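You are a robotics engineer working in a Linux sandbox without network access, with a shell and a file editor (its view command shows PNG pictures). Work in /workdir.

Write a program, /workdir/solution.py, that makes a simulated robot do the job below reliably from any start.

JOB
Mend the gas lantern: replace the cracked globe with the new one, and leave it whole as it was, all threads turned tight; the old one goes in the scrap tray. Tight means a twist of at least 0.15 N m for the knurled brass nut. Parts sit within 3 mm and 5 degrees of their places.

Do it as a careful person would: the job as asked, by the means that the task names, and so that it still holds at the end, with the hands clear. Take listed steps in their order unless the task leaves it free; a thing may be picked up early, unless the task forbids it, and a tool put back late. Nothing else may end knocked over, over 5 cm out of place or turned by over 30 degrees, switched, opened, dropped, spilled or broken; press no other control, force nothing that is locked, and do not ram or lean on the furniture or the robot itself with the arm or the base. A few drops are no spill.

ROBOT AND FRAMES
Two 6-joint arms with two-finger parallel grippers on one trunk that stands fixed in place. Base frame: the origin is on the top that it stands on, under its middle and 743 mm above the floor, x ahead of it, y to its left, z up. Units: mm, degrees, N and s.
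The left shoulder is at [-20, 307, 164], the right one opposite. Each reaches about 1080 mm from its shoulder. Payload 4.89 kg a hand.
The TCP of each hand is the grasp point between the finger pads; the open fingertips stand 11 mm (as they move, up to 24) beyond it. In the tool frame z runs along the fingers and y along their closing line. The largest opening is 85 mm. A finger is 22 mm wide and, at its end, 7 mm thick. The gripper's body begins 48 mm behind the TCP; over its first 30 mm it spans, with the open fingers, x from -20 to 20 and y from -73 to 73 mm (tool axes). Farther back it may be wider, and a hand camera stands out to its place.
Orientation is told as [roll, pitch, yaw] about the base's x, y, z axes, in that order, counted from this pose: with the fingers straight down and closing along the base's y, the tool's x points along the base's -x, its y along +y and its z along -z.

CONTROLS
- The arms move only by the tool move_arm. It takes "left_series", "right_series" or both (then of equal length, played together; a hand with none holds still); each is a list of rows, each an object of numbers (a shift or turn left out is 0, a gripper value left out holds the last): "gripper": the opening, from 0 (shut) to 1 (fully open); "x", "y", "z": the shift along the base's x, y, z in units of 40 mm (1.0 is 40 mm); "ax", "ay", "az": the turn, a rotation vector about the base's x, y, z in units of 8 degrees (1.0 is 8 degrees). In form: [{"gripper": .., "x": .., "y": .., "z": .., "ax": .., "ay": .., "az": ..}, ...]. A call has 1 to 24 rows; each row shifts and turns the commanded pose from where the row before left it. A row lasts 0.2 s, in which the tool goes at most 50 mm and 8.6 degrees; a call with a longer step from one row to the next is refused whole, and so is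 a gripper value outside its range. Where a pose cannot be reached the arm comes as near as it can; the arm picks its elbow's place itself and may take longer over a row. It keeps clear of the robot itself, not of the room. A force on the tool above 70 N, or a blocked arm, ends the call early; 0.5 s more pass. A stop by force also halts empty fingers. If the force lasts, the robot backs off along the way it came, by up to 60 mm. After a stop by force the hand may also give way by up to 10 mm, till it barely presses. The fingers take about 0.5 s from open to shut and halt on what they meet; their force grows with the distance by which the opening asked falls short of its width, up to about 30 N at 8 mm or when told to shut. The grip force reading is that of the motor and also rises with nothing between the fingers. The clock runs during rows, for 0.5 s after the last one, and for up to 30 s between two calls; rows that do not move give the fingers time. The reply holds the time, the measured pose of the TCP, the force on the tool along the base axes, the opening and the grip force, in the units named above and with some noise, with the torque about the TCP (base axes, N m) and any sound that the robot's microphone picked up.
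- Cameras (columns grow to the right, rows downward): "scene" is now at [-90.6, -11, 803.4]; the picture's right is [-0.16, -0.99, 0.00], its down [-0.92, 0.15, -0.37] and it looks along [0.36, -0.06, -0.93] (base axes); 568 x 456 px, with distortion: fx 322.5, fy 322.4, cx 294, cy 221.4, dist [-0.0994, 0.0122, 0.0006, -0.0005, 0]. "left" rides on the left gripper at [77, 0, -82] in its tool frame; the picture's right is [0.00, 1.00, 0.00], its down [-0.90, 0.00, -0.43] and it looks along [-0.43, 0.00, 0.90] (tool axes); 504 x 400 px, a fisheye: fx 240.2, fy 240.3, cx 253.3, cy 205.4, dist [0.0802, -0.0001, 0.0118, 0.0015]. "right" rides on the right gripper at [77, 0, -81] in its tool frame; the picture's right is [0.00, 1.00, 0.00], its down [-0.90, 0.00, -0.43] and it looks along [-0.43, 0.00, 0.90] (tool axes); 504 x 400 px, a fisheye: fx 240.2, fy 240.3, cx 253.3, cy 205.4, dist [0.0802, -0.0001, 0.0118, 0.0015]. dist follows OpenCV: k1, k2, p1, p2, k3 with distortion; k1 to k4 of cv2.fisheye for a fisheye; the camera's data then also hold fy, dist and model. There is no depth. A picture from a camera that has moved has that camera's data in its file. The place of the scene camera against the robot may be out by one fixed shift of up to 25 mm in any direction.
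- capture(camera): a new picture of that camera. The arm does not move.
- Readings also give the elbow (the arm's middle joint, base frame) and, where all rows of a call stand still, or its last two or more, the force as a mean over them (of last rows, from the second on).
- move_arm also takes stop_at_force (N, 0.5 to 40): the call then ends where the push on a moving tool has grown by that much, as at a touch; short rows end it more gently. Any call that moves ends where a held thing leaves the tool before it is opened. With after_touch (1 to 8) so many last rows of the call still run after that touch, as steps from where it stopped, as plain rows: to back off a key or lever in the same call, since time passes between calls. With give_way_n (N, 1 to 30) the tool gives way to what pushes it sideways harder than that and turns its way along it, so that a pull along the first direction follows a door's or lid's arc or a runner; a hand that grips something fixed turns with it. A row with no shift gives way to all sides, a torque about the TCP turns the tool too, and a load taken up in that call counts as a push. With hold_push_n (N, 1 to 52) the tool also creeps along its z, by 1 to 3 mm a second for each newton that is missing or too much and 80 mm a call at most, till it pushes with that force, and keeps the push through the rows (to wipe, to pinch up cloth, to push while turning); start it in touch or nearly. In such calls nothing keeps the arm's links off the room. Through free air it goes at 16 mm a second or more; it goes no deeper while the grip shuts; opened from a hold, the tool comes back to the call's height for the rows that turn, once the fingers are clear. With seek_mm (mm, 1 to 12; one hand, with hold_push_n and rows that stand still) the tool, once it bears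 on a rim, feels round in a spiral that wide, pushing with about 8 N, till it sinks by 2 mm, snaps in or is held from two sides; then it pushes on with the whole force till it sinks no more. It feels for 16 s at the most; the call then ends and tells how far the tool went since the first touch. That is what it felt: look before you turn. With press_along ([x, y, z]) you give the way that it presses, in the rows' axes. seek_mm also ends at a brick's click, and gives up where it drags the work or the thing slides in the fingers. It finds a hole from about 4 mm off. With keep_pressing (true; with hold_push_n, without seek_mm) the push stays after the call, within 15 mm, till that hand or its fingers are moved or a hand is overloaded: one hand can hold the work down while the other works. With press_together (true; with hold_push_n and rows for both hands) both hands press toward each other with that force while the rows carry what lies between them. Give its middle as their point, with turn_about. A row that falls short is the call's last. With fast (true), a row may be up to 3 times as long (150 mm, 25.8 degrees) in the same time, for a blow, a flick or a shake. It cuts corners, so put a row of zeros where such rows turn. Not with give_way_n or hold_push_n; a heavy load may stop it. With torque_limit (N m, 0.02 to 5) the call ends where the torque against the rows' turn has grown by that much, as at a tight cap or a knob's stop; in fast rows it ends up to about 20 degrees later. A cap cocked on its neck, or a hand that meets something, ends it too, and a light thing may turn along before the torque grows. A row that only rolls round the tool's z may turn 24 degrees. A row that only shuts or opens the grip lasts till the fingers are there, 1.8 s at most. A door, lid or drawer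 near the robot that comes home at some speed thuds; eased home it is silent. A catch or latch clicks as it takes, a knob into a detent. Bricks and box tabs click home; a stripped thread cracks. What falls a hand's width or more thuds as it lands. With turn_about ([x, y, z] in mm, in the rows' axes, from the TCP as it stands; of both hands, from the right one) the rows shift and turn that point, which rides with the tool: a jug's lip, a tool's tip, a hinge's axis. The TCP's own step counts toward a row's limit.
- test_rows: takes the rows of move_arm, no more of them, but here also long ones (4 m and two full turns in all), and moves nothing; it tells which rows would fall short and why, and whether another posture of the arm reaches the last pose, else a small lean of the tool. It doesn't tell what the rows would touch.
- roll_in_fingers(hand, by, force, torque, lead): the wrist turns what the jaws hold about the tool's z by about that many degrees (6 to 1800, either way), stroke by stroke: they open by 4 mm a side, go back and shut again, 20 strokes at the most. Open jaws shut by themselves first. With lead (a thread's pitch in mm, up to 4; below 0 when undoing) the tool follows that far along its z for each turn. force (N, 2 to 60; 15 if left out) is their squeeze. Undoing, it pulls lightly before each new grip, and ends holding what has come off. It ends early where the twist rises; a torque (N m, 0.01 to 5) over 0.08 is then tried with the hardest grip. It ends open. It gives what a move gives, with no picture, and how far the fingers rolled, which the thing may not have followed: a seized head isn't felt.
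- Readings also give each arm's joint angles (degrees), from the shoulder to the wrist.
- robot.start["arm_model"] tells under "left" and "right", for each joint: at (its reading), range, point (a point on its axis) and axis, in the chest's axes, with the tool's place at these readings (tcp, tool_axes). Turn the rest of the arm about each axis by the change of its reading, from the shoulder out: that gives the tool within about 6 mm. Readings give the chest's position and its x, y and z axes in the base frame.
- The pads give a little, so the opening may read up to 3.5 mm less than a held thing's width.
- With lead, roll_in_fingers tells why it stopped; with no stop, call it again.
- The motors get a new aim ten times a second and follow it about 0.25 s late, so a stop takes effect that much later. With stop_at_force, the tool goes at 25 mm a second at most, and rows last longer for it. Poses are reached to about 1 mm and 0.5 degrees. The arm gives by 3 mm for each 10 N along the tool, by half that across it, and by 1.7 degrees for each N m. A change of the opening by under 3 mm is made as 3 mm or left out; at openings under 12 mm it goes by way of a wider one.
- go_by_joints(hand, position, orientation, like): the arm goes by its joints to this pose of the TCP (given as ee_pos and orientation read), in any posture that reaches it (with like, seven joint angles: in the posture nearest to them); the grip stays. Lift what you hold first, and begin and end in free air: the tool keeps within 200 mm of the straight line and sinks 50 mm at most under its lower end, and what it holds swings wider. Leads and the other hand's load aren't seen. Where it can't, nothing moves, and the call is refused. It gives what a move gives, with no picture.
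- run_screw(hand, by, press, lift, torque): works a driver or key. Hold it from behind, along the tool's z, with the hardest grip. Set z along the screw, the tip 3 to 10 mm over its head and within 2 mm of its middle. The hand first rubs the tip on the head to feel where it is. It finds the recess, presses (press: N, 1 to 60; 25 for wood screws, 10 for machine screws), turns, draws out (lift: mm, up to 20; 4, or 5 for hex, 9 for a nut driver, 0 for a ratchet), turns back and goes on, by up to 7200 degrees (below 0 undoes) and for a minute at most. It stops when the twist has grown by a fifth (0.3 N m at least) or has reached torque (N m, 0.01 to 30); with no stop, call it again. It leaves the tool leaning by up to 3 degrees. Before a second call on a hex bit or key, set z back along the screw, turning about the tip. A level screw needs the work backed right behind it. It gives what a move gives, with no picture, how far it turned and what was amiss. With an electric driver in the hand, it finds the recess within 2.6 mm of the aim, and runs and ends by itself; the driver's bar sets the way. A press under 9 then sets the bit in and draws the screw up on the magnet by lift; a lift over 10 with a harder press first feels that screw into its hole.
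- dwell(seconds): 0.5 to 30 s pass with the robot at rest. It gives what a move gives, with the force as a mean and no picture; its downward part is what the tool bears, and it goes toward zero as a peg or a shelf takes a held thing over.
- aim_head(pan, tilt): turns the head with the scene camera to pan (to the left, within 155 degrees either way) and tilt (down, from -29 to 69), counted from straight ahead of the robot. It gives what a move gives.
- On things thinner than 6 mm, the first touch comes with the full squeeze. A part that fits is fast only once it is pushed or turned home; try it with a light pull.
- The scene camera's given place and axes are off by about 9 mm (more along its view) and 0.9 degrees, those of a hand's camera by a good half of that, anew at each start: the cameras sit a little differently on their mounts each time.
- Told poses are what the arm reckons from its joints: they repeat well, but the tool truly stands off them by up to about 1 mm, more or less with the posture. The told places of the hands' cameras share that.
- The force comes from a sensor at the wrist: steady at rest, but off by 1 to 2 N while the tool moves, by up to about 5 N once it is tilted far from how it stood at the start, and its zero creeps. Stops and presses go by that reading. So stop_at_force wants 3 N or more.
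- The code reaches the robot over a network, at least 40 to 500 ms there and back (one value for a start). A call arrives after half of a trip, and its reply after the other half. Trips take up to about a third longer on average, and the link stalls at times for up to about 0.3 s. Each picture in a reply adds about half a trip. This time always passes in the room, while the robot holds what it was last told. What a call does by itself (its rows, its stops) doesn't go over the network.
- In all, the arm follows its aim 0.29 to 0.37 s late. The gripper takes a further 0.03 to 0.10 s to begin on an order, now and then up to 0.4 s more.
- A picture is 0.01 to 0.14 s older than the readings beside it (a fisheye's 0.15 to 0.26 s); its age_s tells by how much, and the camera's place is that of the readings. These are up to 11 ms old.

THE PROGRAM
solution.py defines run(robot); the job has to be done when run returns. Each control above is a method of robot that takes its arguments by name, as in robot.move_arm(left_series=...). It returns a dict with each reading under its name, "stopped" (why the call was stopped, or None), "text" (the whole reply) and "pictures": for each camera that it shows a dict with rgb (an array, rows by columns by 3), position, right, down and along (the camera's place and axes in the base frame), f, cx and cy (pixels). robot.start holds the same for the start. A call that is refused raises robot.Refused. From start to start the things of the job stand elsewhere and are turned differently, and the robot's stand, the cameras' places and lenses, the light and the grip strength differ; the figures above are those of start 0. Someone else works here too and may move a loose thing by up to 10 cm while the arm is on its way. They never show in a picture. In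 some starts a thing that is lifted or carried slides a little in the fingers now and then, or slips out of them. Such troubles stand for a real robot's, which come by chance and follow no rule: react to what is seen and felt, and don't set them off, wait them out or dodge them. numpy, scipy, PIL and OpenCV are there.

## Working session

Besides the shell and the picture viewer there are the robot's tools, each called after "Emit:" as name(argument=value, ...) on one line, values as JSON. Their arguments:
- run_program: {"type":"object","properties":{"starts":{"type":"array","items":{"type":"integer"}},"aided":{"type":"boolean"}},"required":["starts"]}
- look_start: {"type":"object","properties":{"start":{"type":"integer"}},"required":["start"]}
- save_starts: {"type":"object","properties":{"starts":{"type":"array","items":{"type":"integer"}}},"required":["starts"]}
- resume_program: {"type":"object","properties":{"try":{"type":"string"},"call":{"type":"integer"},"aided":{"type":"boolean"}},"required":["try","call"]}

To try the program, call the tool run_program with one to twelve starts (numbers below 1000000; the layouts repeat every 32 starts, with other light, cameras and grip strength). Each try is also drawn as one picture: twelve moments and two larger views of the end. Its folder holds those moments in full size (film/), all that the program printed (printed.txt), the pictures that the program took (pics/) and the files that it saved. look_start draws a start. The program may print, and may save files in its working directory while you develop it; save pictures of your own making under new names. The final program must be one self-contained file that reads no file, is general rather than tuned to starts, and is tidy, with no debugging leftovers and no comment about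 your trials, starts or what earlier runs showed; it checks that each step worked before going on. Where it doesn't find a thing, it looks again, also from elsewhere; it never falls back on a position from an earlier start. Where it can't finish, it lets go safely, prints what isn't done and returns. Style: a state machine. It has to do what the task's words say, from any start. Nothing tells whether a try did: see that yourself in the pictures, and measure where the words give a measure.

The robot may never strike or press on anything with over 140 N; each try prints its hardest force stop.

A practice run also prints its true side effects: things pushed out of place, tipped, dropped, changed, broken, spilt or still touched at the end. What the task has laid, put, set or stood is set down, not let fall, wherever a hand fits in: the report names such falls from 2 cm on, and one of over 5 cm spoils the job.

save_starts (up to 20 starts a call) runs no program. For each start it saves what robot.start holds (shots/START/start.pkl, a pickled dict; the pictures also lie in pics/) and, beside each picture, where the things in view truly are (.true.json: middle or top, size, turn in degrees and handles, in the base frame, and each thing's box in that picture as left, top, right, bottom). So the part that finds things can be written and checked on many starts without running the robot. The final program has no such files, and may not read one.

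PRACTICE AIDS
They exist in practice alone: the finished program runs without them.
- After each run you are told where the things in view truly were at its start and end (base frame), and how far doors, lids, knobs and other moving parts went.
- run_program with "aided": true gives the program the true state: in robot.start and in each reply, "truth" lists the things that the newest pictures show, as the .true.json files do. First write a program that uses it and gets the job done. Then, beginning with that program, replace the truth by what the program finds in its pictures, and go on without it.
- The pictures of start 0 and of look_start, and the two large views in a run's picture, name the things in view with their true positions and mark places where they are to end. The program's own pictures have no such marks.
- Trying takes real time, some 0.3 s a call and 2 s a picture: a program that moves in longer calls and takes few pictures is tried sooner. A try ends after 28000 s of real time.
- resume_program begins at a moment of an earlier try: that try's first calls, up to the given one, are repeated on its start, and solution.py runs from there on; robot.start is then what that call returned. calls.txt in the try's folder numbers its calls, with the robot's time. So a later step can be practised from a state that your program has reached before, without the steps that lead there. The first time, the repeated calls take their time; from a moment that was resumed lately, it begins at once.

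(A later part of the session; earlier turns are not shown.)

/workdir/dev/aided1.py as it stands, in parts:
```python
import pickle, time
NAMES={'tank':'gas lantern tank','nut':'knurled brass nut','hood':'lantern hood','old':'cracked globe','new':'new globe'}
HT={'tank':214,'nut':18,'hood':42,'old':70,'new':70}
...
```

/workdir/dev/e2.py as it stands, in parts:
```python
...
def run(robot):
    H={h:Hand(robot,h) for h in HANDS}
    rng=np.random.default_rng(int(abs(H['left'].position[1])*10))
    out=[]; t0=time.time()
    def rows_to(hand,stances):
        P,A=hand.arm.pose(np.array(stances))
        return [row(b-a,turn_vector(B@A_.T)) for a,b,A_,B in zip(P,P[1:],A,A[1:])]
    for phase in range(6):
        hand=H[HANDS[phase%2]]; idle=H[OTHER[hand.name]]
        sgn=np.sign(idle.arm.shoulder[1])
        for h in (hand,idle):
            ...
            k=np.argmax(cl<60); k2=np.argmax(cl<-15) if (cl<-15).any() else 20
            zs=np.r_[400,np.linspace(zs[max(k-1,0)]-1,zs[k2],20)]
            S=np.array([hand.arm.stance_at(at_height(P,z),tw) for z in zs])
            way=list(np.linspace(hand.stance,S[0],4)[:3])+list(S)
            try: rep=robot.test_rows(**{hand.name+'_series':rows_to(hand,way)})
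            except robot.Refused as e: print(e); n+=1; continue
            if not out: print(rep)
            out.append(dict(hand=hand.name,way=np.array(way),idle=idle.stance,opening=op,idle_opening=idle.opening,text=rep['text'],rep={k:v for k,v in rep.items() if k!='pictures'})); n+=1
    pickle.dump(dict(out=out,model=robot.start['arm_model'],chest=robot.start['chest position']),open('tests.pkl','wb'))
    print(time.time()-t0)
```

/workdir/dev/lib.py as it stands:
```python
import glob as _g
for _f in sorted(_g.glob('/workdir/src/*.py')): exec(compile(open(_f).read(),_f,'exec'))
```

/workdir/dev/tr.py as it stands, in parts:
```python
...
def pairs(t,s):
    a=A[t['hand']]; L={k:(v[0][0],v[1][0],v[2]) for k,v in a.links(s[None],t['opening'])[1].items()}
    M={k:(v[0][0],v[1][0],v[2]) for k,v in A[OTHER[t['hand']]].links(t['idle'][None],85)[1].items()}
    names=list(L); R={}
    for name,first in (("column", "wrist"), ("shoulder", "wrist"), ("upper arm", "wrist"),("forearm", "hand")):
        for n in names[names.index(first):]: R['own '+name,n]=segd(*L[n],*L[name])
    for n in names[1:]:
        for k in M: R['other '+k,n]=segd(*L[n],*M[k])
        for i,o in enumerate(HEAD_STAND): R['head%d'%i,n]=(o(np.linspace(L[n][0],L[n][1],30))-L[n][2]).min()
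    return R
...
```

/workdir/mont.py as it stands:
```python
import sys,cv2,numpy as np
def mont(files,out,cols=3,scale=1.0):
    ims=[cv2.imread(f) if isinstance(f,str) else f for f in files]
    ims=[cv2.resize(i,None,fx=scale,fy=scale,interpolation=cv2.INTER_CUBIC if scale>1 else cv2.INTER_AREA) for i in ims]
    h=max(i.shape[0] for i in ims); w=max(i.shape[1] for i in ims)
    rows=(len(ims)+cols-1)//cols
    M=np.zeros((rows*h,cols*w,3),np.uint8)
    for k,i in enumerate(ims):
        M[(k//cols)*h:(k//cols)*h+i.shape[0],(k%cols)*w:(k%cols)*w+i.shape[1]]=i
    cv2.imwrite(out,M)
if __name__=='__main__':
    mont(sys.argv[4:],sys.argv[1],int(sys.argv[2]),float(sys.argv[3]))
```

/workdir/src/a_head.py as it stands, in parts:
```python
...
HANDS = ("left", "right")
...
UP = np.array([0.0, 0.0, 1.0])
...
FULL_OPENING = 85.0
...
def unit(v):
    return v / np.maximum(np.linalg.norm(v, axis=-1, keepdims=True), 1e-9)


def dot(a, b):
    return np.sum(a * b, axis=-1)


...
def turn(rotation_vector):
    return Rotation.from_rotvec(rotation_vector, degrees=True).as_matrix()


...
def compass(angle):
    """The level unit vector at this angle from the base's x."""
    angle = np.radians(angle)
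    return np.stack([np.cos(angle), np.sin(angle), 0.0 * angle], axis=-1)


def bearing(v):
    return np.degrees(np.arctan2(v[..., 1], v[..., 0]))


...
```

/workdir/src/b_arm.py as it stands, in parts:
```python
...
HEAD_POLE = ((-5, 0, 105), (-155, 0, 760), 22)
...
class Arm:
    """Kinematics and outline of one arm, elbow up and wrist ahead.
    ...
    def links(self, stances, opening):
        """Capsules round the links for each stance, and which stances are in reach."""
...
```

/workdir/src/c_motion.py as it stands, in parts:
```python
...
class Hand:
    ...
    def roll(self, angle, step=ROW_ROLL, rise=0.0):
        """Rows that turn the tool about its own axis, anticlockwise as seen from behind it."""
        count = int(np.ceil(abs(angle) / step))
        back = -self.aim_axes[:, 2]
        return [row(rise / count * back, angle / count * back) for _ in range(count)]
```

View /workdir/tmp/m1.png

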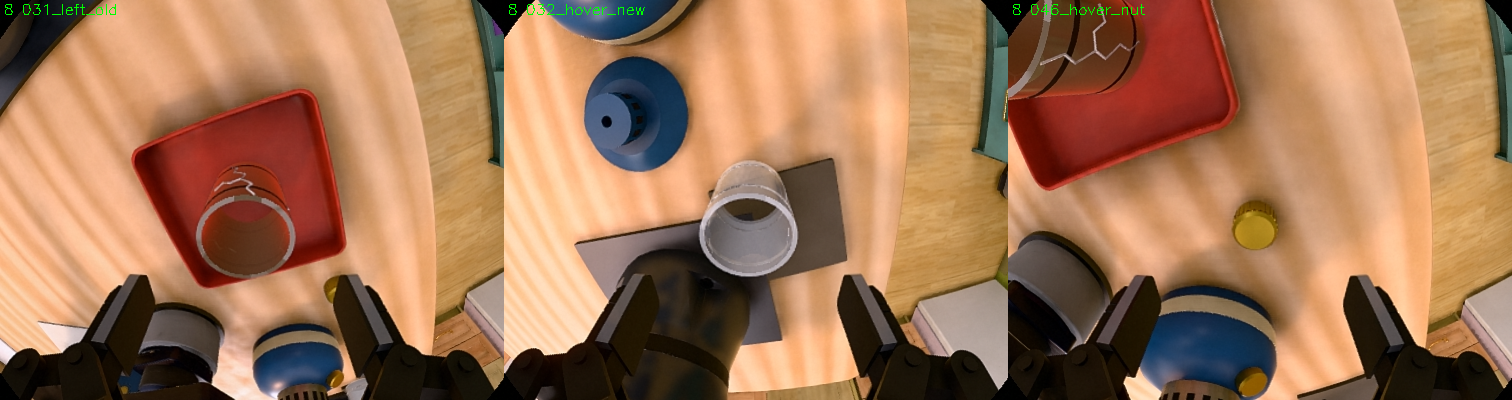

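```bash
cd /workdir && cat > src/d_vision.py <<'E'


# ------------------------------------------------------------------- vision
# A pose is [x, y, z, rx, ry, rz]: the middle of a thing's foot and a rotation vector.

def upright(foot, yaw=0.0):
    foot, yaw = np.asarray(foot, float), np.asarray(yaw, float)
    return np.concatenate(np.broadcast_arrays(foot, yaw[..., None] * UP), axis=-1)


def axis_of(pose):
    return turn(pose[3:])[:, 2]


def to_base(poses, points):
    """Points given in the frames of poses, in the base frame."""
    return poses[..., None, :3] + points @ np.swapaxes(turn(poses[..., 3:]), -1, -2)


def grid(*ranges):
    return np.stack(np.meshgrid(*ranges, indexing="ij"), axis=-1).reshape(-1, len(ranges)).astype(float)


def ramp(value, low, high):
    return np.clip((value - low) / (high - low), 0, 1)


def gripper_boxes(position, axes, opening):
    """Boxes (middle, axes, half sizes) round the fingers and the palm."""
    tip, inner = 24.6 - 13.6 * (opening / FULL_OPENING) ** 2, opening / 2
    spans = [(11, inner, inner + 8, tip - 16, tip), (12, inner, inner + 16, tip - 40, tip - 14),
             (20, inner / 2 + 6, inner + 32, -78, tip - 38), (32, 0, 45, -78, -52)]
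    return [(position + axes @ [0, side * (y0 + y1) / 2, (z0 + z1) / 2], axes,
             np.array([x, (y1 - y0) / 2, (z1 - z0) / 2]))
            for x, y0, y1, z0, z1 in spans for side in (1, -1)]


class View:
    """A picture of a hand's fisheye camera. mount is the hand's correction of the camera's pose."""

    COARSE = 2

    def __init__(self, picture, mount):
        self.mount = mount
        self.told_place = np.array(picture["position"], float)
        self.told_axes = np.column_stack([picture[key] for key in ("right", "down", "along")])
        self.focal = np.array([picture["f"], picture["fy"]])
        self.centre = np.array([picture["cx"], picture["cy"]])
        self.distortion = np.r_[np.array(picture["dist"])[::-1], 1.0]
        self.rgb = cv2.GaussianBlur(picture["rgb"].astype(np.float32), (0, 0), 0.7)
        self.slopes = [cv2.Scharr(self.rgb, -1, dx, 1 - dx, scale=1 / 32) for dx in (1, 0)]
        self.grain = self._grain()
        self.colours = self._colours()
        rows, columns = np.mgrid[:self.rgb.shape[0]:self.COARSE, :self.rgb.shape[1]:self.COARSE]
        self.own_rays = self._own_rays(np.stack([columns, rows], axis=-1))
        self.free_depth = np.where(self.own_rays[..., 2] > 0.48, 1e4, 0).astype(np.float32)

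    def _grain(self):
        """The edges' direction at each pixel as a doubled angle, near 1 long at a clear edge."""
        dx, dy = self.slopes
        xx, yy, xy = (cv2.GaussianBlur(dot(a, b), (0, 0), 1.1) for a, b in ((dx, dx), (dy, dy), (dx, dy)))
        return np.dstack([xx - yy, 2 * xy]) / (xx + yy + 30)[..., None]

    def _colours(self):
        red, green, blue = np.moveaxis(np.log(self.rgb + 8), -1, 0)
        warmth = np.maximum(red, green) - blue
        lit = ramp(self.rgb.max(axis=-1), 35, 60)
        return {"blue": ramp(blue - red, 0.15, 0.45) * ramp(green - red, 0.05, 0.25),
                "red": ramp(red - green, 0.55, 0.85),
                "brass": ramp(np.minimum(red, green) - blue, 0.15, 0.55) * lit,
                "wood": ramp(warmth, 0.1, 0.3) * ramp(green - red, -0.8, -0.6) * lit,
                "pale": ramp(-np.abs(warmth), -0.45, -0.2) * lit}

    def _bend(self, angle):
        return angle * np.polyval(self.distortion, angle ** 2)

    def _own_rays(self, pixels):
        flat = (pixels - self.centre) / self.focal
        angles = np.linspace(0, 1.5, 300)
        angle = np.interp(np.linalg.norm(flat, axis=-1, keepdims=True), self._bend(angles), angles)
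        return np.concatenate([unit(flat) * np.sin(angle), np.cos(angle)], axis=-1)

    @property
    def place(self):
        return self.told_place + self.told_axes @ self.mount[:3]

    @property
    def axes(self):
        return self.told_axes @ turn(self.mount[3:])

    def project(self, points):
        own = (points - self.place) @ self.axes
        aside = np.hypot(own[..., 0], own[..., 1]) + 1e-9
        scale = self._bend(np.minimum(np.arctan2(aside, own[..., 2]), 1.5)) / aside
        return self.centre + self.focal * own[..., :2] * scale[..., None]

    def normals(self, points, ahead):
        """Pixels of points on a curve and the curve's normals there; ahead lies a little farther along."""
        pixels = self.project(points)
        return pixels, unit(self.project(ahead) - pixels)[..., ::-1] * [1, -1]

    @staticmethod
    def sample(image, pixels, mode=cv2.INTER_LINEAR):
        flat = pixels.reshape(-1, 2).astype(np.float32)
        table = np.resize(flat, (len(flat) // 1024 + 1, 1024, 2))
        values = cv2.remap(image, table, None, mode).reshape(table.shape[0] * 1024, -1)
        return values[:len(flat)].reshape(pixels.shape[:-1] + image.shape[2:])

    def shows(self, points, pixels=None):
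        pixels = self.project(points) if pixels is None else pixels
        free = self.sample(self.free_depth, pixels / self.COARSE, cv2.INTER_NEAREST)
        return free > np.linalg.norm(points - self.place, axis=-1)

    def hide_box(self, middle, axes, half):
        """Mark what lies behind this box as not shown."""
        rays = (self.own_rays @ (self.axes.T @ axes) + 1e-9).astype(np.float32)
        centre, spread = ((middle - self.place) @ axes).astype(np.float32) / rays, np.abs(np.float32(half) / rays)
        near = np.maximum.reduce(np.moveaxis(centre - spread, -1, 0).copy())
        far = np.minimum.reduce(np.moveaxis(centre + spread, -1, 0).copy())
        np.minimum(self.free_depth, near, out=self.free_depth, where=(near < far) & (near > 0))

    def hide_capsule(self, a, b, radius):
        middle, way = np.add(a, b) / 2, np.subtract(b, a)
        aside = unit(np.cross(way, middle - self.place))
        self.hide_box(middle, np.column_stack([unit(way), aside, np.cross(unit(way), aside)]),
                      np.array([np.linalg.norm(way) / 2 + 0.8 * radius, radius, 0.7 * radius]))

    def spots(self, colour, height, spacing):
        """Places on a level plane, on a grid of this spacing, where the picture has the colour."""
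        rays = self.own_rays @ self.axes.T
        rays = rays[(self.colours[colour][::self.COARSE, ::self.COARSE] > 0.3) & (rays[..., 2] < -0.3)]
        points = self.place + rays * (height - self.place[2]) / rays[:, 2:]
        return np.unique(np.round(points[self.shows(points), :2] / spacing), axis=0) * spacing


class Round:
    """A thing turned about its axis: a profile of (radius, height) and the rings that show as edges."""

    def __init__(self, colour, profile, rings, painted):
        self.colour = colour
        self.profile, self.rings = np.array(profile, float), np.array(rings, float)
        self.radius, self.height = self.profile.max(axis=0)
        self.patches = np.vstack([r * compass(np.arange(0.0, 360, 45)) + h * UP for r, h in painted])

    def outline(self, eyes, spacing):
        """Edge points and their tangents as seen from each eye, all in the thing's frame."""
        away, facing = np.hypot(eyes[:, :1], eyes[:, 1:2]) + 1e-6, bearing(eyes)[:, None]
        points, tangents, real = [], [], []
        for radius, height in self.rings:
            angles = facing + np.linspace(0, 360, int(8 + 12 * np.sqrt(radius) / spacing), endpoint=False)
            points.append(radius * compass(angles) + height * UP)
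            tangents.append(compass(angles + 90))
            real.append(np.ones(angles.shape, bool))
        for (r0, h0), (r1, h1) in zip(self.profile, self.profile[1:]):
            if h1 - h0 < 4:
                continue
            graze = (r0 + (r1 - r0) / (h1 - h0) * (eyes[:, 2:] - h0)) / away
            count = int(1 + 3 * np.sqrt(h1 - h0) / spacing)
            share = np.tile((np.arange(count) + 0.5) / count, 2)[:, None]
            outward = compass(facing + np.degrees(np.arccos(np.clip(graze, -1, 1))) * np.repeat([1, -1], count))
            points.append((r0 + share * (r1 - r0)) * outward + (h0 + share * (h1 - h0)) * UP)
            tangents.append(unit((r1 - r0) * outward + (h1 - h0) * UP))
            real.append(np.repeat(np.abs(graze) < 1, 2 * count, axis=1))
        points = np.hstack(points)
        return points, np.hstack(tangents), np.hstack(real) & ~self.hides(points, eyes)

    def hides(self, points, eyes, margin=-0.15):
        """Which points lie behind the thing, as seen from the eyes above it."""
        sight = eyes[:, None] - points
        drift = sight[..., :2] / np.maximum(sight[..., 2:], 1.0)
        hidden = np.zeros(sight.shape[:2], bool)
        for radius, height in self.profile:
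            rise = height - points[..., 2]
            crossing = points[..., :2] + rise[..., None] * drift
            hidden |= (rise > 0.1) & (np.hypot(crossing[..., 0], crossing[..., 1]) < radius + margin)
        return hidden


class Flat:
    """A thing known by the straight edges between its corners."""

    def __init__(self, colour, corners):
        self.colour, self.corners = colour, np.array(corners, float)
        a, b, _, d = self.corners
        shares = grid(np.linspace(0.08, 0.92, 5), np.linspace(0.08, 0.92, 5))
        self.patches = a + shares @ [b - a, d - a]

    def outline(self, eyes, spacing):
        sides = np.roll(self.corners, -1, axis=0) - self.corners
        shares = np.linspace(0.1, 0.9, int(36 / spacing))[:, None, None]
        points = (self.corners + shares * sides).reshape(1, -1, 3)
        tangents = unit(sides + 0 * shares).reshape(1, -1, 3)
        return points, tangents, ~self.hides(points, eyes)

    @staticmethod
    def hides(points, eyes):
        return np.zeros((len(eyes), points.shape[1]), bool)


def eyes_of(view, poses):
    """The camera's place in the frame of each pose."""
    return np.einsum("nij,ni->nj", turn(poses[:, 3:]), view.place - poses[:, :3])


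def colour_match(views, shape, poses):
    """For each pose, how well the thing's face has its colour (0 to 1)."""
    total, count = 0.0, 0.2 * len(shape.patches)
    for view in views:
        points = to_base(poses, shape.patches)
        pixels = view.project(points)
        shown = view.shows(points, pixels) & ~shape.hides(shape.patches[None], eyes_of(view, poses))
        total = total + dot(view.sample(view.colours[shape.colour], pixels), shown)
        count = count + shown.sum(axis=1)
    return total / count


def edge_match(views, shape, poses):
    """For each pose, how well the pictures' edges run along the thing's outline (up to 1)."""
    total, count = 0.0, 0.0
    for view in views:
        own, tangents, real = shape.outline(eyes_of(view, poses), spacing=3.0)
        points = to_base(poses, own)
        pixels, normals = view.normals(points, to_base(poses, own + 0.1 * tangents))
        nx, ny = np.moveaxis(normals, -1, 0)
        grain = view.sample(view.grain, pixels)
        shown = real & view.shows(points, pixels)
        total = total + dot(grain[..., 0] * (nx * nx - ny * ny) + grain[..., 1] * 2 * nx * ny, shown)
        count = count + shown.sum(axis=1) + 0.2 * real.sum(axis=1) / len(views)
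    return total / count


def match(views, shape, poses):
    batches = np.array_split(poses, 1 + len(poses) // 2000)
    return np.concatenate([edge_match(views, shape, batch) * (0.4 + 0.6 * colour_match(views, shape, batch))
                           for batch in batches])


def find_edges(view, shape, pose, reach):
    """Outline points (in the thing's frame) with the nearest clear edge to each, within reach pixels."""
    own, tangents, real = (part[0] for part in shape.outline(eyes_of(view, pose[None]), spacing=1.0))
    shown = real & view.shows(to_base(pose, own))
    own, tangents = own[shown], tangents[shown]
    pixels, normals = view.normals(to_base(pose, own), to_base(pose, own + 0.1 * tangents))
    along = normals[:, ::-1] * [-1, 1]
    steps = np.arange(-reach - 0.5, reach + 0.6, 0.5)
    probes = (pixels[:, None] + steps[:, None] * normals[:, None]
              + np.array([-1.2, 0, 1.2])[:, None, None, None] * along[:, None])
    slope = np.stack([view.sample(image, probes, cv2.INTER_CUBIC).mean(axis=0) for image in view.slopes], axis=-1)
    strength, skew = (np.linalg.norm(dot(slope, way[:, None, None]), axis=-1) for way in (normals, along))
    before, here, after = strength[:, :-2], strength[:, 1:-1], strength[:, 2:]
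    clarity = here / (here + 6) * ((here > before) & (here >= after) & (here > 2.5 * skew[:, 1:-1] + 1.5))
    best = np.arange(len(own)), np.argmax(clarity * np.exp(-0.5 * (steps[1:-1] / reach) ** 2), axis=1)
    offset = steps[1:-1] + 0.25 * (after - before) / np.maximum(2 * here - before - after, 1e-6)
    return own, pixels + np.clip(offset[best], -reach, reach)[:, None] * normals, normals, clarity[best]


def refine(views, shape, guess, spread, mount_spread=None, reaches=(4, 3, 2, 2, 1.5, 1.5)):
    """Fit a pose to the edges in the views; spread says how far off the guess may be.

    With mount_spread, the mount that the views share is fitted too. Gives the
    pose and the share of the outline that was found.
    """
    mount = views[0].mount
    spread = np.r_[spread, [] if mount_spread is None else mount_spread]
    prior = np.r_[guess, np.zeros(6)][:len(spread)]
    values = np.r_[guess, mount][:len(spread)]

    def misses(values):
        mount[:len(values) - 6] = values[6:]
        return np.concatenate([dot(view.project(to_base(values[:6], own)) - pixels, normals)
                               for view, (own, pixels, normals, _) in zip(views, edges)])

    for reach in reaches:
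        edges = [find_edges(view, shape, values[:6], reach) for view in views]
        clarity = np.concatenate([found[3] for found in edges])
        slopes = np.column_stack([misses(values + step) - misses(values) for step in 0.01 * np.eye(len(values))]) * 100
        for _ in range(4):
            miss = misses(values)
            weighted = slopes.T * clarity / (1 + (3 * miss / reach) ** 2)
            values = values - np.linalg.solve(weighted @ slopes + np.diag(spread ** -2.0),
                                              weighted @ miss + (values - prior) / spread ** 2)
        miss = misses(values)
    return values[:6], np.sum((clarity > 0) & (np.abs(miss) < 1.0)) / (len(miss) + 15)
E
cat > src/e_things.py <<'E'


# ------------------------------------------------------- things of the job

def lifted(pairs, height):
    return [(r, h + height) for r, h in pairs]


NUT_PROFILE = [(13.5, 0), (13.5, 14), (14, 15), (14, 16), (12, 18)]
NUT_RINGS = [(13.5, 0), (14, 16), (12, 18)]
HOOD_PROFILE = [(48, 0), (48, 2), (30, 14), (18, 22), (18, 42)]
HOOD_RINGS = [(48, 1), (30, 14), (18, 42)]
TANK_PROFILE = [(59, 6), (59, 28), (55, 40), (45, 53), (28, 62), (28, 92), (33, 96), (33, 106)]
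TANK_RINGS = [(59, 22), (33, 106)]

NUT = Round("brass", NUT_PROFILE, NUT_RINGS, [(4, 18), (10, 18), (13.5, 8)])
HOOD = Round("blue", HOOD_PROFILE, HOOD_RINGS + [(4, 42)], [(42, 6), (25, 18), (12, 42)])
GLOBE = Round("pale", [(29, 0), (29, 70)], [(29, 0), (29, 70), (26, 70)], [(27.5, 70), (29, 50), (29, 20)])
TANK = Round("blue", TANK_PROFILE, TANK_RINGS, [(55, 40), (45, 53)])
LANTERN = Round("blue", TANK_PROFILE + lifted(HOOD_PROFILE, 160) + lifted(NUT_PROFILE, 202),
                TANK_RINGS + lifted(HOOD_RINGS, 160) + lifted(NUT_RINGS, 202), [(55, 40), (45, 53), (42, 166), (25, 178)])
E
cat > dev/ds.py <<'E'
from lib import *
import pickle,glob,os,sys,time
sys.path.insert(0,'/workdir')
from mont import mont
np.set_printoptions(precision=2,suppress=True,linewidth=200)
NAMES={'tank':'gas lantern tank','nut':'knurled brass nut','hood':'lantern hood','old':'cracked globe','new':'new globe'}
HT={'tank':214,'nut':18,'hood':42,'old':70,'new':70}
_s=pickle.load(open('/workdir/shots/0/start.pkl','rb')); ARMS={h:Arm(_s['arm_model'][h],_s['chest position']) for h in HANDS}
RUNS=sorted(glob.glob('/workdir/runs/01[01]_*'))+['/workdir/runs/009_start4']
def load(f,mounts=None,slack=1.5):
    d=pickle.load(open(f,'rb')); v=View(d['pic'],np.zeros(6) if mounts is None else mounts[d['hand']]); v.d=d; v.f=f
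    for m,a,h in gripper_boxes(d['position'],d['axes'],d['opening']): v.hide_box(m,a,h+slack)
    for h in HANDS:
        if 'stances' in d:
            for k,(a,b,r) in ARMS[h].links(d['stances'][h][None],85)[1].items():
                if h!=d['hand'] or k in('column','shoulder','upper arm'): v.hide_capsule(a[0],b[0],r)
    v.hide_capsule(*HEAD_POLE)
    return v
def tfoot(v,n): return np.array(v.d['truth'][NAMES[n]]['centre'],float)-HT[n]/2*UP
def files(run,*tags): return [f for t in tags for f in sorted(glob.glob(f'{run}/v*{t}*.pkl'))]
def draw(v,items,S=2,crop=None,mask=False,text=''):
    im=v.d['pic']['rgb'][:,:,::-1].copy()
    if mask:
        m=cv2.resize((v.free_depth<9000).astype(np.uint8),None,fx=2,fy=2,interpolation=0)>0; im[m]=im[m]*0.6+np.array([0,90,0])
    im=cv2.resize(im,None,fx=S,fy=S,interpolation=cv2.INTER_CUBIC)
    for shape,pose in items:
        own,t,real=(p[0] for p in shape.outline(eyes_of(v,pose[None]),1.0)); P=to_base(pose,own[real]); px=v.project(P[v.shows(P)])
        for p in px: cv2.circle(im,tuple(np.round(((p+0.5)*S-0.5)*16).astype(int).tolist()),14,(0,255,0),-1,cv2.LINE_AA,4)
    if crop is not None:
        if np.isscalar(crop):
            c=v.project(to_base(items[0][1],items[0][0].patches.mean(0)[None]))[0].astype(int); c=np.clip(c,crop,[504-crop,400-crop]); crop=(c[0]-crop,c[1]-crop,c[0]+crop,c[1]+crop)
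        im=im[int(crop[1]*S):int(crop[3]*S),int(crop[0]*S):int(crop[2]*S)].copy()
    cv2.putText(im,v.f.split('start')[1].replace('.pkl','')+' '+text,(3,14),0,0.45,(0,255,255),1)
    return im
def show(ims,cols): mont(ims,'/workdir/tmp/m1.png',cols,1)
E
cat > dev/t1.py <<'E'
from ds import *
M={}
for run in RUNS:
    mounts={h:np.zeros(6) for h in HANDS}; t=time.time()
    V=[load(f,mounts,8) for f in files(run,'calib')]
    if not V: continue
    t1=time.time()-t
    g=upright(tfoot(V[0],'tank'))
    far=[v for v in V if v.d['position'][2]>340]
    p,q=refine(far,LANTERN,g,[10,10,.01,.01,.01,.01],[5,5,5,.5,.5,.5],reaches=(12,9,6,4,3,2))
    p,q=refine(V,LANTERN,p,[10,10,.01,.01,.01,.01],[5,5,5,.5,.5,.5],reaches=(6,4,3,2,2,1.5,1.5))
    print(run[-11:],len(V),V[0].d['hand'],(p-g)[:3],round(q,2),V[0].mount,round(t1,1),round(time.time()-t,1)); M[run]=mounts
pickle.dump(M,open('/workdir/tmp/mounts.pkl','wb'))
E
cd dev && python t1.py
```

```text
010_start11 6 left [ 0.13 -0.66 -0.  ] 0.61 [-4.79  0.81 -0.64  0.4   0.07  0.14] 0.3 0.6
010_start20 6 left [ 0.51 -0.14  0.  ] 0.65 [0.16 6.18 4.52 0.34 0.44 0.19] 0.3 0.6
010_start27 6 left [ 0.42 -0.37  0.  ] 0.56 [ 3.11 -0.99  6.53 -0.28  0.42  0.11] 0.3 0.6
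/010_start3 6 left [-0.71 -0.53  0.  ] 0.22 [ 0.41 -8.87 26.43 -0.38 -0.01 -0.04] 0.3 0.6
/010_start6 6 left [-0.13  0.41  0.  ] 0.62 [1.14 3.93 3.31 0.01 0.15 0.06] 0.3 0.6
/010_start7 6 right [-0.08  0.36  0.  ] 0.63 [ 1.79  1.71  6.07  0.69 -0.17 -0.09] 0.3 0.6
/011_start0 6 left [-0.39  0.53  0.  ] 0.59 [ 1.24  2.83  6.64 -0.13  0.   -0.12] 0.3 0.6
/011_start1 6 right [ 0.04  0.52 -0.  ] 0.64 [-1.95 -0.04 -1.45  0.2  -0.18 -0.04] 0.3 0.6
011_start10 6 right [ 0.33  0.54 -0.  ] 0.66 [ -5.81   0.02 -12.    -0.02   0.2    0.19] 0.3 0.6
011_start12 6 right [-0.32  0.26  0.  ] 0.59 [-0.18 -0.84  0.93  0.15  0.13  0.02] 0.3 0.6
011_start14 6 left [ 0.16 -0.43 -0.  ] 0.6 [-3.34  4.5  -4.24  0.36  0.41  0.24] 0.3 0.6
011_start15 6 left [ 0.03  0.03 -0.  ] 0.63 [ 0.9   2.33 -0.12  0.57  0.48  0.18] 0.3 0.6
011_start16 6 right [ 0.5  -0.05 -0.  ] 0.65 [-2.92  2.61 -1.56  0.27  0.13  0.05] 0.3 0.6
/011_start2 6 right [ 0.89  0.5  -0.  ] 0.62 [ 4.65  1.69 -7.6  -0.23 -0.22 -0.18] 0.3 0.6
/011_start5 6 left [ 0.71  0.39 -0.  ] 0.65 [ 0.09  1.12 -2.03  0.24  0.47  0.21] 0.3 0.6
/011_start8 6 left [-1.02  0.09  0.  ] 0.64 [ 3.26 -6.55 15.69  0.7   0.66  0.19] 0.3 0.6
/011_start9 6 left [ 0.02 -1.01 -0.  ] 0.57 [-4.41 -2.34 -4.79  0.66 -0.01  0.12] 0.3 0.6
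/009_start4 6 left [-0.2  -0.18 -0.  ] 0.59 [-0.95  3.72 -9.57  0.02  0.32  0.17] 0.3 0.6
```

```bash
cd /workdir/dev && cat > t2.py <<'E'
from ds import *
M=pickle.load(open('/workdir/tmp/mounts.pkl','rb'))
ims=[]
run='/workdir/runs/011_start8'
for tag,shape,n,c,S in (('002_',LANTERN,'tank',65,3),('at_nut',LANTERN,'tank',97,2),('lift_old',TANK,'tank',65,3),('046_',TANK,'tank',97,2),('032_',TANK,'tank',97,2),('040_',HOOD,'hood',97,2),('047_',NUT,'nut',48,4),('033_',GLOBE,'new',97,2)):
    v=load(files(run,tag)[0],M[run]); g=upright(tfoot(v,n))
    p,q=refine([v],shape,g,[3,3,.3,.1,.1,.1]); print(tag,p-g,q)
    ims.append(draw(v,[(shape,p)],S,c,True))
show(ims,4)
E
python t2.py
```

```text
002_ [-4.59 -0.13 -0.13 -0.    0.09  0.  ] 0.5296108291032149
at_nut [-1.14  0.18 -0.08  0.03  0.05 -0.  ] 0.6155913978494624
lift_old [ 0.34 -0.36 -0.09  0.04  0.05 -0.  ] 0.7210526315789474
046_ [-3.74 -7.83  0.19 -0.   -0.02 -0.  ] 0.550561797752809
032_ [-4.    1.86  0.07 -0.    0.01 -0.  ] 0.6190476190476191
040_ [ 0.2   1.3   0.11  0.02 -0.   -0.  ] 0.4885844748858447
047_ [ 0.04 -0.09 -0.05  0.02 -0.01  0.  ] 0.64375
033_ [-0.26 -0.27 -0.34  0.16 -0.04  0.  ] 0.8377358490566038
```

View /workdir/tmp/m1.png

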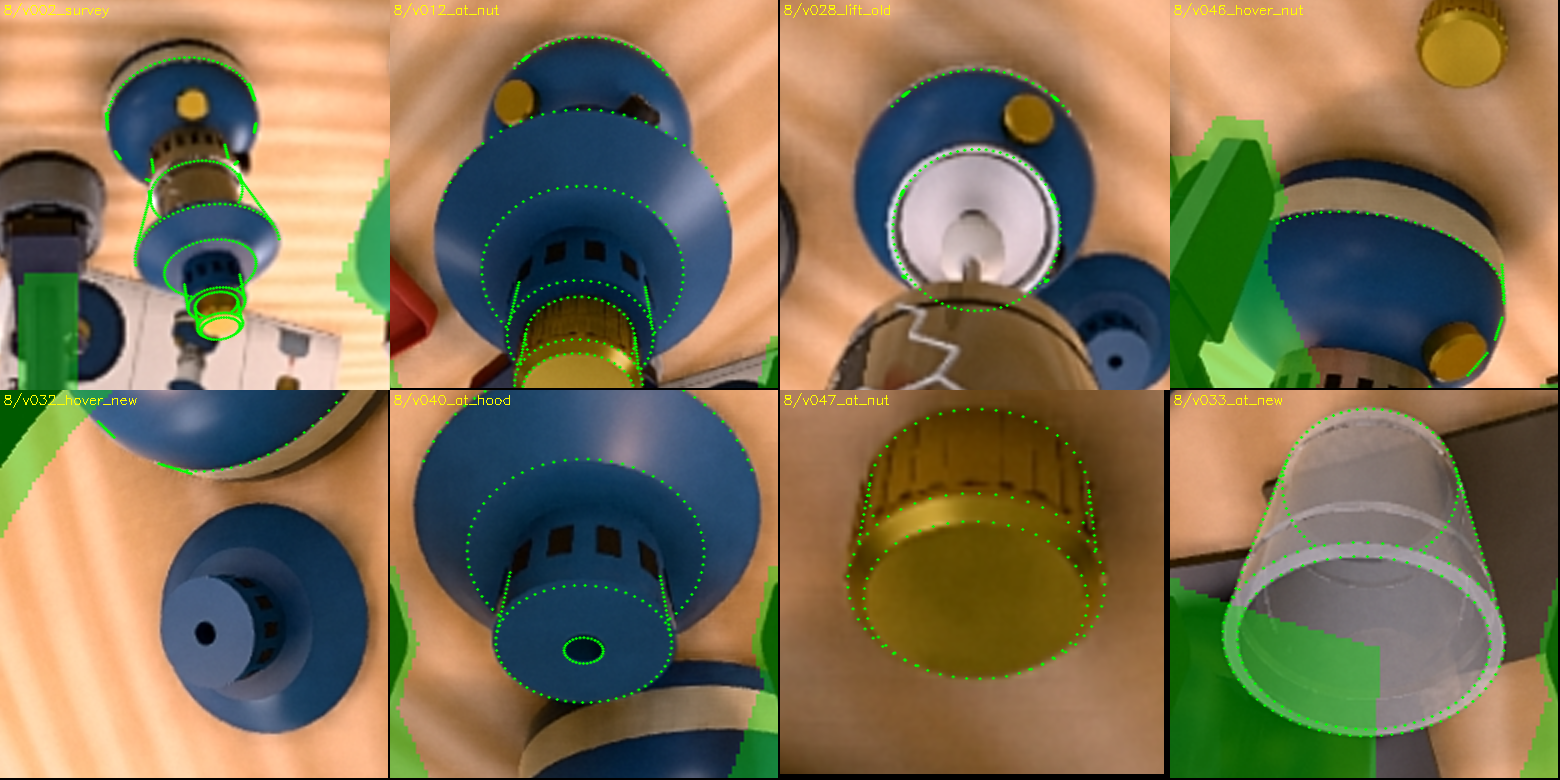

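```bash
cd /workdir && python - <<'E'
import re
s=open('src/d_vision.py').read()
a=s.index('class Round:'); b=s.index('    def hides(self, points, eyes, margin')
s=s[:a]+'''class Round:
    """A thing turned about its axis.

    profile: corners (radius, height, 1 where it shows as a line) from foot to top.
    painted: rings (radius, height) on which it has its colour.
    """

    def __init__(self, colour, profile, painted):
        self.colour = colour
        self.profile, self.marked = np.array(profile, float)[:, :2], np.array(profile)[:, 2] > 0
        self.radius, self.height = self.profile.max(axis=0)
        self.patches = np.vstack([r * compass(np.arange(0.0, 360, 45)) + h * UP for r, h in painted])

    def outline(self, eyes, spacing):
        """Edge points in the thing's frame, their tangents, and which of them each eye sees."""
        away, facing = np.hypot(eyes[:, :1], eyes[:, 1:2]) + 1e-6, bearing(eyes)[:, None]
        slants = np.vstack([[1, 0], np.diff(self.profile, axis=0), [-1, 0]])
        points, tangents, real = [], [], []
        for (radius, height), marked, below, above in zip(self.profile, self.marked, slants, slants[1:]):
            angles = np.linspace(0, 360, int(8 + 12 * np.sqrt(radius) / spacing), endpoint=False)
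            sight = away * np.cos(np.radians(angles)) - radius, eyes[:, 2:] - height
            lower, upper = (dh * sight[0] - dr * sight[1] > 0 for dr, dh in (below, above))
            points.append(radius * compass(facing + angles) + height * UP)
            tangents.append(compass(facing + angles + 90))
            real.append(lower | upper if marked else lower ^ upper)
            dr, dh = above
            if 4 < dh < 75 and dr <= 0.1 * dh:
                graze = (radius + dr / dh * sight[1]) / away
                count = int(1 + 3 * np.sqrt(dh) / spacing)
                share = np.tile((np.arange(count) + 0.5) / count, 2)[:, None]
                outward = compass(facing + np.degrees(np.arccos(np.clip(graze, -1, 1))) * np.repeat([1, -1], count))
                points.append((radius + share * dr) * outward + (height + share * dh) * UP)
                tangents.append(unit(dr * outward + dh * UP))
                real.append(np.repeat(np.abs(graze) < 0.8, 2 * count, axis=1))
        points = np.hstack(points)
        return points, np.hstack(tangents), np.hstack(real) & ~self.hides(points, eyes)

'''+s[b:]
open('src/d_vision.py','w').write(s)
E
cat > src/e_things.py <<'E'


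# ------------------------------------------------------- things of the job

def lifted(corners, height):
    return [(r, h + height, marked) for r, h, marked in corners]


NUT_PROFILE = [(13.5, 0, 0), (13.6, 14, 0), (14, 16, 1), (12, 18, 1)]
HOOD_PROFILE = [(48, 0, 0), (48, 2, 0), (30, 14, 1), (18, 22, 0), (18, 42, 1), (4, 42, 1)]
TANK_PROFILE = [(58, 2, 0), (59, 14, 1), (59, 26, 1), (56, 38, 0), (48, 50, 0), (28, 62, 0), (28, 64, 0), (34, 96, 0), (34, 106, 1), (31, 106, 1)]

NUT = Round("brass", NUT_PROFILE, [(4, 18), (10, 18), (14, 8)])
HOOD = Round("blue", HOOD_PROFILE, [(42, 6), (25, 18), (12, 42)])
GLOBE = Round("pale", [(29, 0, 0), (29, 70, 1), (26, 70, 1)], [(27.5, 70), (29, 50), (29, 20)])
TANK = Round("blue", TANK_PROFILE, [(55, 40), (45, 53)])
LANTERN = Round("blue", TANK_PROFILE + lifted(HOOD_PROFILE[:-1], 160) + lifted(NUT_PROFILE, 202),
                [(55, 40), (45, 53), (42, 166), (25, 178)])
E
cat > dev/shapefit.py <<'E'
from ds import *
M=pickle.load(open('/workdir/tmp/mounts.pkl','rb'))
def joint(shape,groups,fixed,reaches,zs=.4):
    K=len(shape.profile); P0=shape.profile.copy()
    for reach in reaches:
        H=np.zeros((2*K,2*K)); G=np.zeros(2*K); st=[[] for _ in range(K)]
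        for g in groups:
            V,pose,prior,spread,mnt=g; Js=[];Jp=[];r=[];c=[]
            for v in V:
                own,px,n,cl=find_edges(v,shape,pose,reach)
                if not len(own): continue
                f=lambda p,o: dot(v.project(to_base(p,o))-px,n); r0=f(pose,own)
                rad=np.hypot(own[:,0],own[:,1]); d=np.hypot(rad[:,None]-shape.profile[:,0],own[:,2:]-shape.profile[:,1]); W=(d<1e-6)*1.
                for i in np.where(W.sum(1)==0)[0]:
                    L=np.linalg.norm(np.diff(shape.profile,axis=0),axis=1); k=np.argmin(d[i,:-1]+d[i,1:]-L); W[i,k]=d[i,k+1]/L[k]; W[i,k+1]=d[i,k]/L[k]
                jr=(f(pose,own+.01*unit(own*[1,1,0]))-r0)*100; jh=(f(pose,own+.01*UP)-r0)*100
                Js.append(np.hstack([W*jr[:,None],W*jh[:,None]])); cols=[(f(pose+s,own)-r0)*100 for s in .01*np.eye(6)]
                for k in range(6 if mnt else 0):
                    v.mount[k]+=.01; cols.append((f(pose,own)-r0)*100); v.mount[k]-=.01
                Jp.append(np.column_stack(cols)); r.append(r0); c.append(cl)
                for k in range(K): st[k]+=list(((cl>0)&(abs(r0)<.7))[W[:,k]==1])
            Js,Jp,r,c=np.vstack(Js),np.vstack(Jp),np.concatenate(r),np.concatenate(c); w=c/(1+(3*r/reach)**2)
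            sp=np.r_[spread,[4,4,8,.4,.4,.4] if mnt else []]; val=np.r_[pose-prior,V[0].mount][:len(sp)]
            A=np.linalg.inv(Jp.T*w@Jp+np.diag(sp**-2.)); B=Js.T*w@Jp; gp=Jp.T*w@r+val/sp**2
            H+=Js.T*w@Js-B@A@B.T; G+=Js.T*w@r-B@A@gp; g.append((A,B,gp))
        pr=np.full(2*K,1.); pr[fixed]=1e8
        d=-np.linalg.solve(H+np.diag(pr),G+pr*(shape.profile-P0).T.ravel()); shape.profile+=d.reshape(2,K).T
        for g in groups:
            A,B,gp=g.pop(); e=-A@(gp+B.T@d); g[1]+=e[:6]
            if g[4]: g[0][0].mount+=e[6:]
    sd=np.sqrt(np.diag(np.linalg.inv(H+np.diag(pr)))).reshape(2,K).T
    for k in range(K): print(shape.profile[k],sd[k],len(st[k]),np.mean(st[k]+[0]).round(2))
    D=np.array([g[1]-g[2] for g in groups]); print('pose-truth',D.mean(0),D.std(0))
def grp(tags,n,spread,mnt=False):
    out=[]
    for run in M:
        if run.endswith('t3') or run.endswith('t16'): continue
        V=[load(f,M[run]) for f in files(run,*tags)]
        if len(V)<2: continue
        V=[v for v in V if v.d['hand']==V[-1].d['hand']]; g=upright(tfoot(V[-1],n)); out.append([V,g.copy(),g,spread,mnt])
    return out[:11]
U=[2,2,.4,.01,.01,.01]
K=len(LANTERN.profile)
joint(LANTERN,grp(['calib'],'tank',U,True),[2*K-1],(3,3,2,2,1.5,1.5,1.5))
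joint(NUT,grp(['017_left_nut','hover_nut','04?_at_nut'],'nut',U),[],(3,2,2,1.5,1.5,1.5))
joint(HOOD,grp(['02?_left_hood','039_hover_hood','04?_at_hood'],'hood',U),[],(3,2,2,1.5,1.5,1.5))
joint(GLOBE,grp(['hover_new','at_new'],'new',[3,3,.5,5,5,.01]),[],(8,6,4,3,2,2,1.5,1.5,1.5))
joint(TANK,grp(['017_left_nut','024_left_hood','lift_old','left_old','hover_new','carry_new'],'tank',U),[],(4,3,3,2,2,1.5,1.5,1.5))
pickle.dump(M,open('/workdir/tmp/mounts.pkl','wb'))
E
cd dev && python shapefit.py
```

```text
[56.36  2.11] [0.26 1.  ] 49 0.98
[57.07 14.13] [0.14 1.  ] 213 1.0
[57.95 33.08] [0.06 0.51] 3162 0.95
[56. 38.] [1. 1.] 0 0.0
[48. 50.] [1. 1.] 0 0.0
[28. 62.] [1. 1.] 0 0.0
[28. 64.] [1. 1.] 0 0.0
[34. 96.] [1. 1.] 0 0.0
[ 34. 106.] [1. 1.] 0 0.0
[ 31. 106.] [1. 1.] 0 0.0
[ 47.42 161.26] [0.07 0.4 ] 2262 0.73
[ 47.35 162.15] [0.07 0.15] 3491 0.96
[ 29.58 175.25] [0.05 0.15] 4288 0.57
[ 20.27 182.55] [0.12 0.93] 228 0.56
[ 18.58 200.87] [0.04 0.16] 3160 0.38
[ 13.48 202.1 ] [0.08 0.97] 272 0.28
[ 13.87 215.74] [0.04 0.48] 606 0.7
[ 13.75 216.22] [0.03 0.1 ] 2937 0.8
[ 12.1 220. ] [0.03 0.  ] 3234 0.55
pose-truth [ 0.05  0.13  0.   -0.    0.   -0.  ] [0.29 0.41 0.02 0.   0.   0.  ]
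[14.4   0.36] [0.05 0.21] 759 0.85
[14.28 13.02] [0.05 0.65] 176 0.85
[13.98 14.97] [0.03 0.16] 1617 0.7
[11.89 17.38] [0.03 0.15] 1617 0.62
pose-truth [ 0.29  0.05 -0.03  0.   -0.   -0.  ] [0.3  0.65 0.48 0.   0.   0.  ]
[47.05  0.66] [0.18 0.86] 240 0.83
[47.38  2.69] [0.03 0.14] 2523 0.89
[29.65 15.63] [0.03 0.16] 1765 0.59
[18.47 22.22] [0.07 0.79] 194 0.15
[18.71 41.46] [0.02 0.13] 1947 0.68
[ 3.86 41.52] [0.02 0.13] 1023 0.84
pose-truth [ 0.12 -0.01  0.03 -0.   -0.   -0.  ] [0.54 0.4  0.93 0.   0.   0.  ]
[29.26 -0.54] [0.09 0.42] 584 0.86
[28.9  68.21] [0.05 0.21] 1477 0.74
[26.58 70.42] [0.06 0.2 ] 1518 0.42
pose-truth [-0.63  1.07 -0.04  1.19  0.96 -0.  ] [1.53 2.02 1.07 2.04 1.79 0.  ]
[58.21 -0.4 ] [0.08 0.18] 1174 0.71
[58.52 10.35] [0.06 0.16] 1286 0.71
[58.55 27.05] [0.05 0.15] 1377 0.81
[57.99 37.18] [0.09 0.4 ] 1183 0.68
[48.1  50.16] [0.68 0.77] 38 0.05
[28.02 62.05] [0.35 0.99] 10 0.27
[27.8  63.95] [0.26 0.96] 32 0.18
[33.89 97.03] [0.1  0.88] 386 0.93
[ 34.26 104.2 ] [0.04 0.19] 1555 0.64
[ 30.45 106.8 ] [0.06 0.17] 1459 0.42
pose-truth [-0.08  0.37 -0.08  0.    0.   -0.  ] [0.47 0.55 0.5  0.   0.   0.  ]
```

```bash
cd /workdir && python - <<'E'
s=open('src/e_things.py').read()
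import re
def put(name,val):
    global s
    s=re.sub(name+r' = \[.*\]\n',name+' = '+val+'\n',s,1)
put('NUT_PROFILE','[(14.3, 0.8, 0), (14.3, 13.5, 0), (13.9, 16, 1), (12, 18, 1)]')
put('HOOD_PROFILE','[(47.4, 0.5, 0), (47.4, 2.8, 0), (29.6, 16, 1), (18.6, 22, 0), (18.6, 42, 1), (3.9, 42, 1)]')
put('TANK_PROFILE','[(58, 0, 0), (58.5, 10.5, 1), (58.5, 27, 1), (58, 37, 0), (50, 53, 0), (28, 62, 0), (28, 64, 0), (34, 97, 0), (34, 105, 1), (31, 105, 1)]')
open('src/e_things.py','w').write(s)
E
cd dev && cat > t2.py <<'E'
from ds import *
M=pickle.load(open('/workdir/tmp/mounts.pkl','rb'))
ims=[]
for run,tag,shape,n,c,S in (('8','002_',LANTERN,'tank',65,3),('8','lift_old',TANK,'tank',48,4),('15','hover_new',TANK,'tank',97,2),('10','left_old',TANK,'tank',97,2),('15','040_',HOOD,'hood',(195,225,315,345),3.2),('15','047_',NUT,'nut',39,5),('15','033_',GLOBE,'new',88,2.2),('2','033_',GLOBE,'new',88,2.2)):
    run='/workdir/runs/011_start'+run
    v=load(files(run,tag)[0],M[run]); g=upright(tfoot(v,n))
    p,q=refine([v],shape,g,[3,3,.3,.1,.1,.1] if n!='new' else [3,3,1,5,5,.1],reaches=(8,6,4,3,2,2,1.5)); print(tag,p-g,q)
    ims.append(draw(v,[(shape,p)],S,c))
show(ims,4)
E
python t2.py
```

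```text
002_ [-1.96  0.43 -0.08  0.04  0.07  0.  ] 0.5902777777777778
lift_old [-0.13  0.9   0.08 -0.    0.07 -0.  ] 0.8484848484848485
hover_new [ 0.94 -1.29  0.13 -0.02 -0.   -0.  ] 0.8491620111731844
left_old [ 0.7   0.47  0.04  0.01 -0.01 -0.  ] 0.7737226277372263
040_ [-0.53  0.37 -0.99 -0.03 -0.03  0.  ] 0.660377358490566
047_ [-0.54 -0.03 -0.33 -0.    0.    0.  ] 0.6909090909090909
033_ [ 1.18  0.42 -2.41 -0.01  0.27  0.  ] 0.8893617021276595
033_ [-4.82  3.19  0.37  4.96  7.73  0.  ] 0.9098712446351931<stdin>:5: DeprecationWarning: 'count' is passed as positional argument
```

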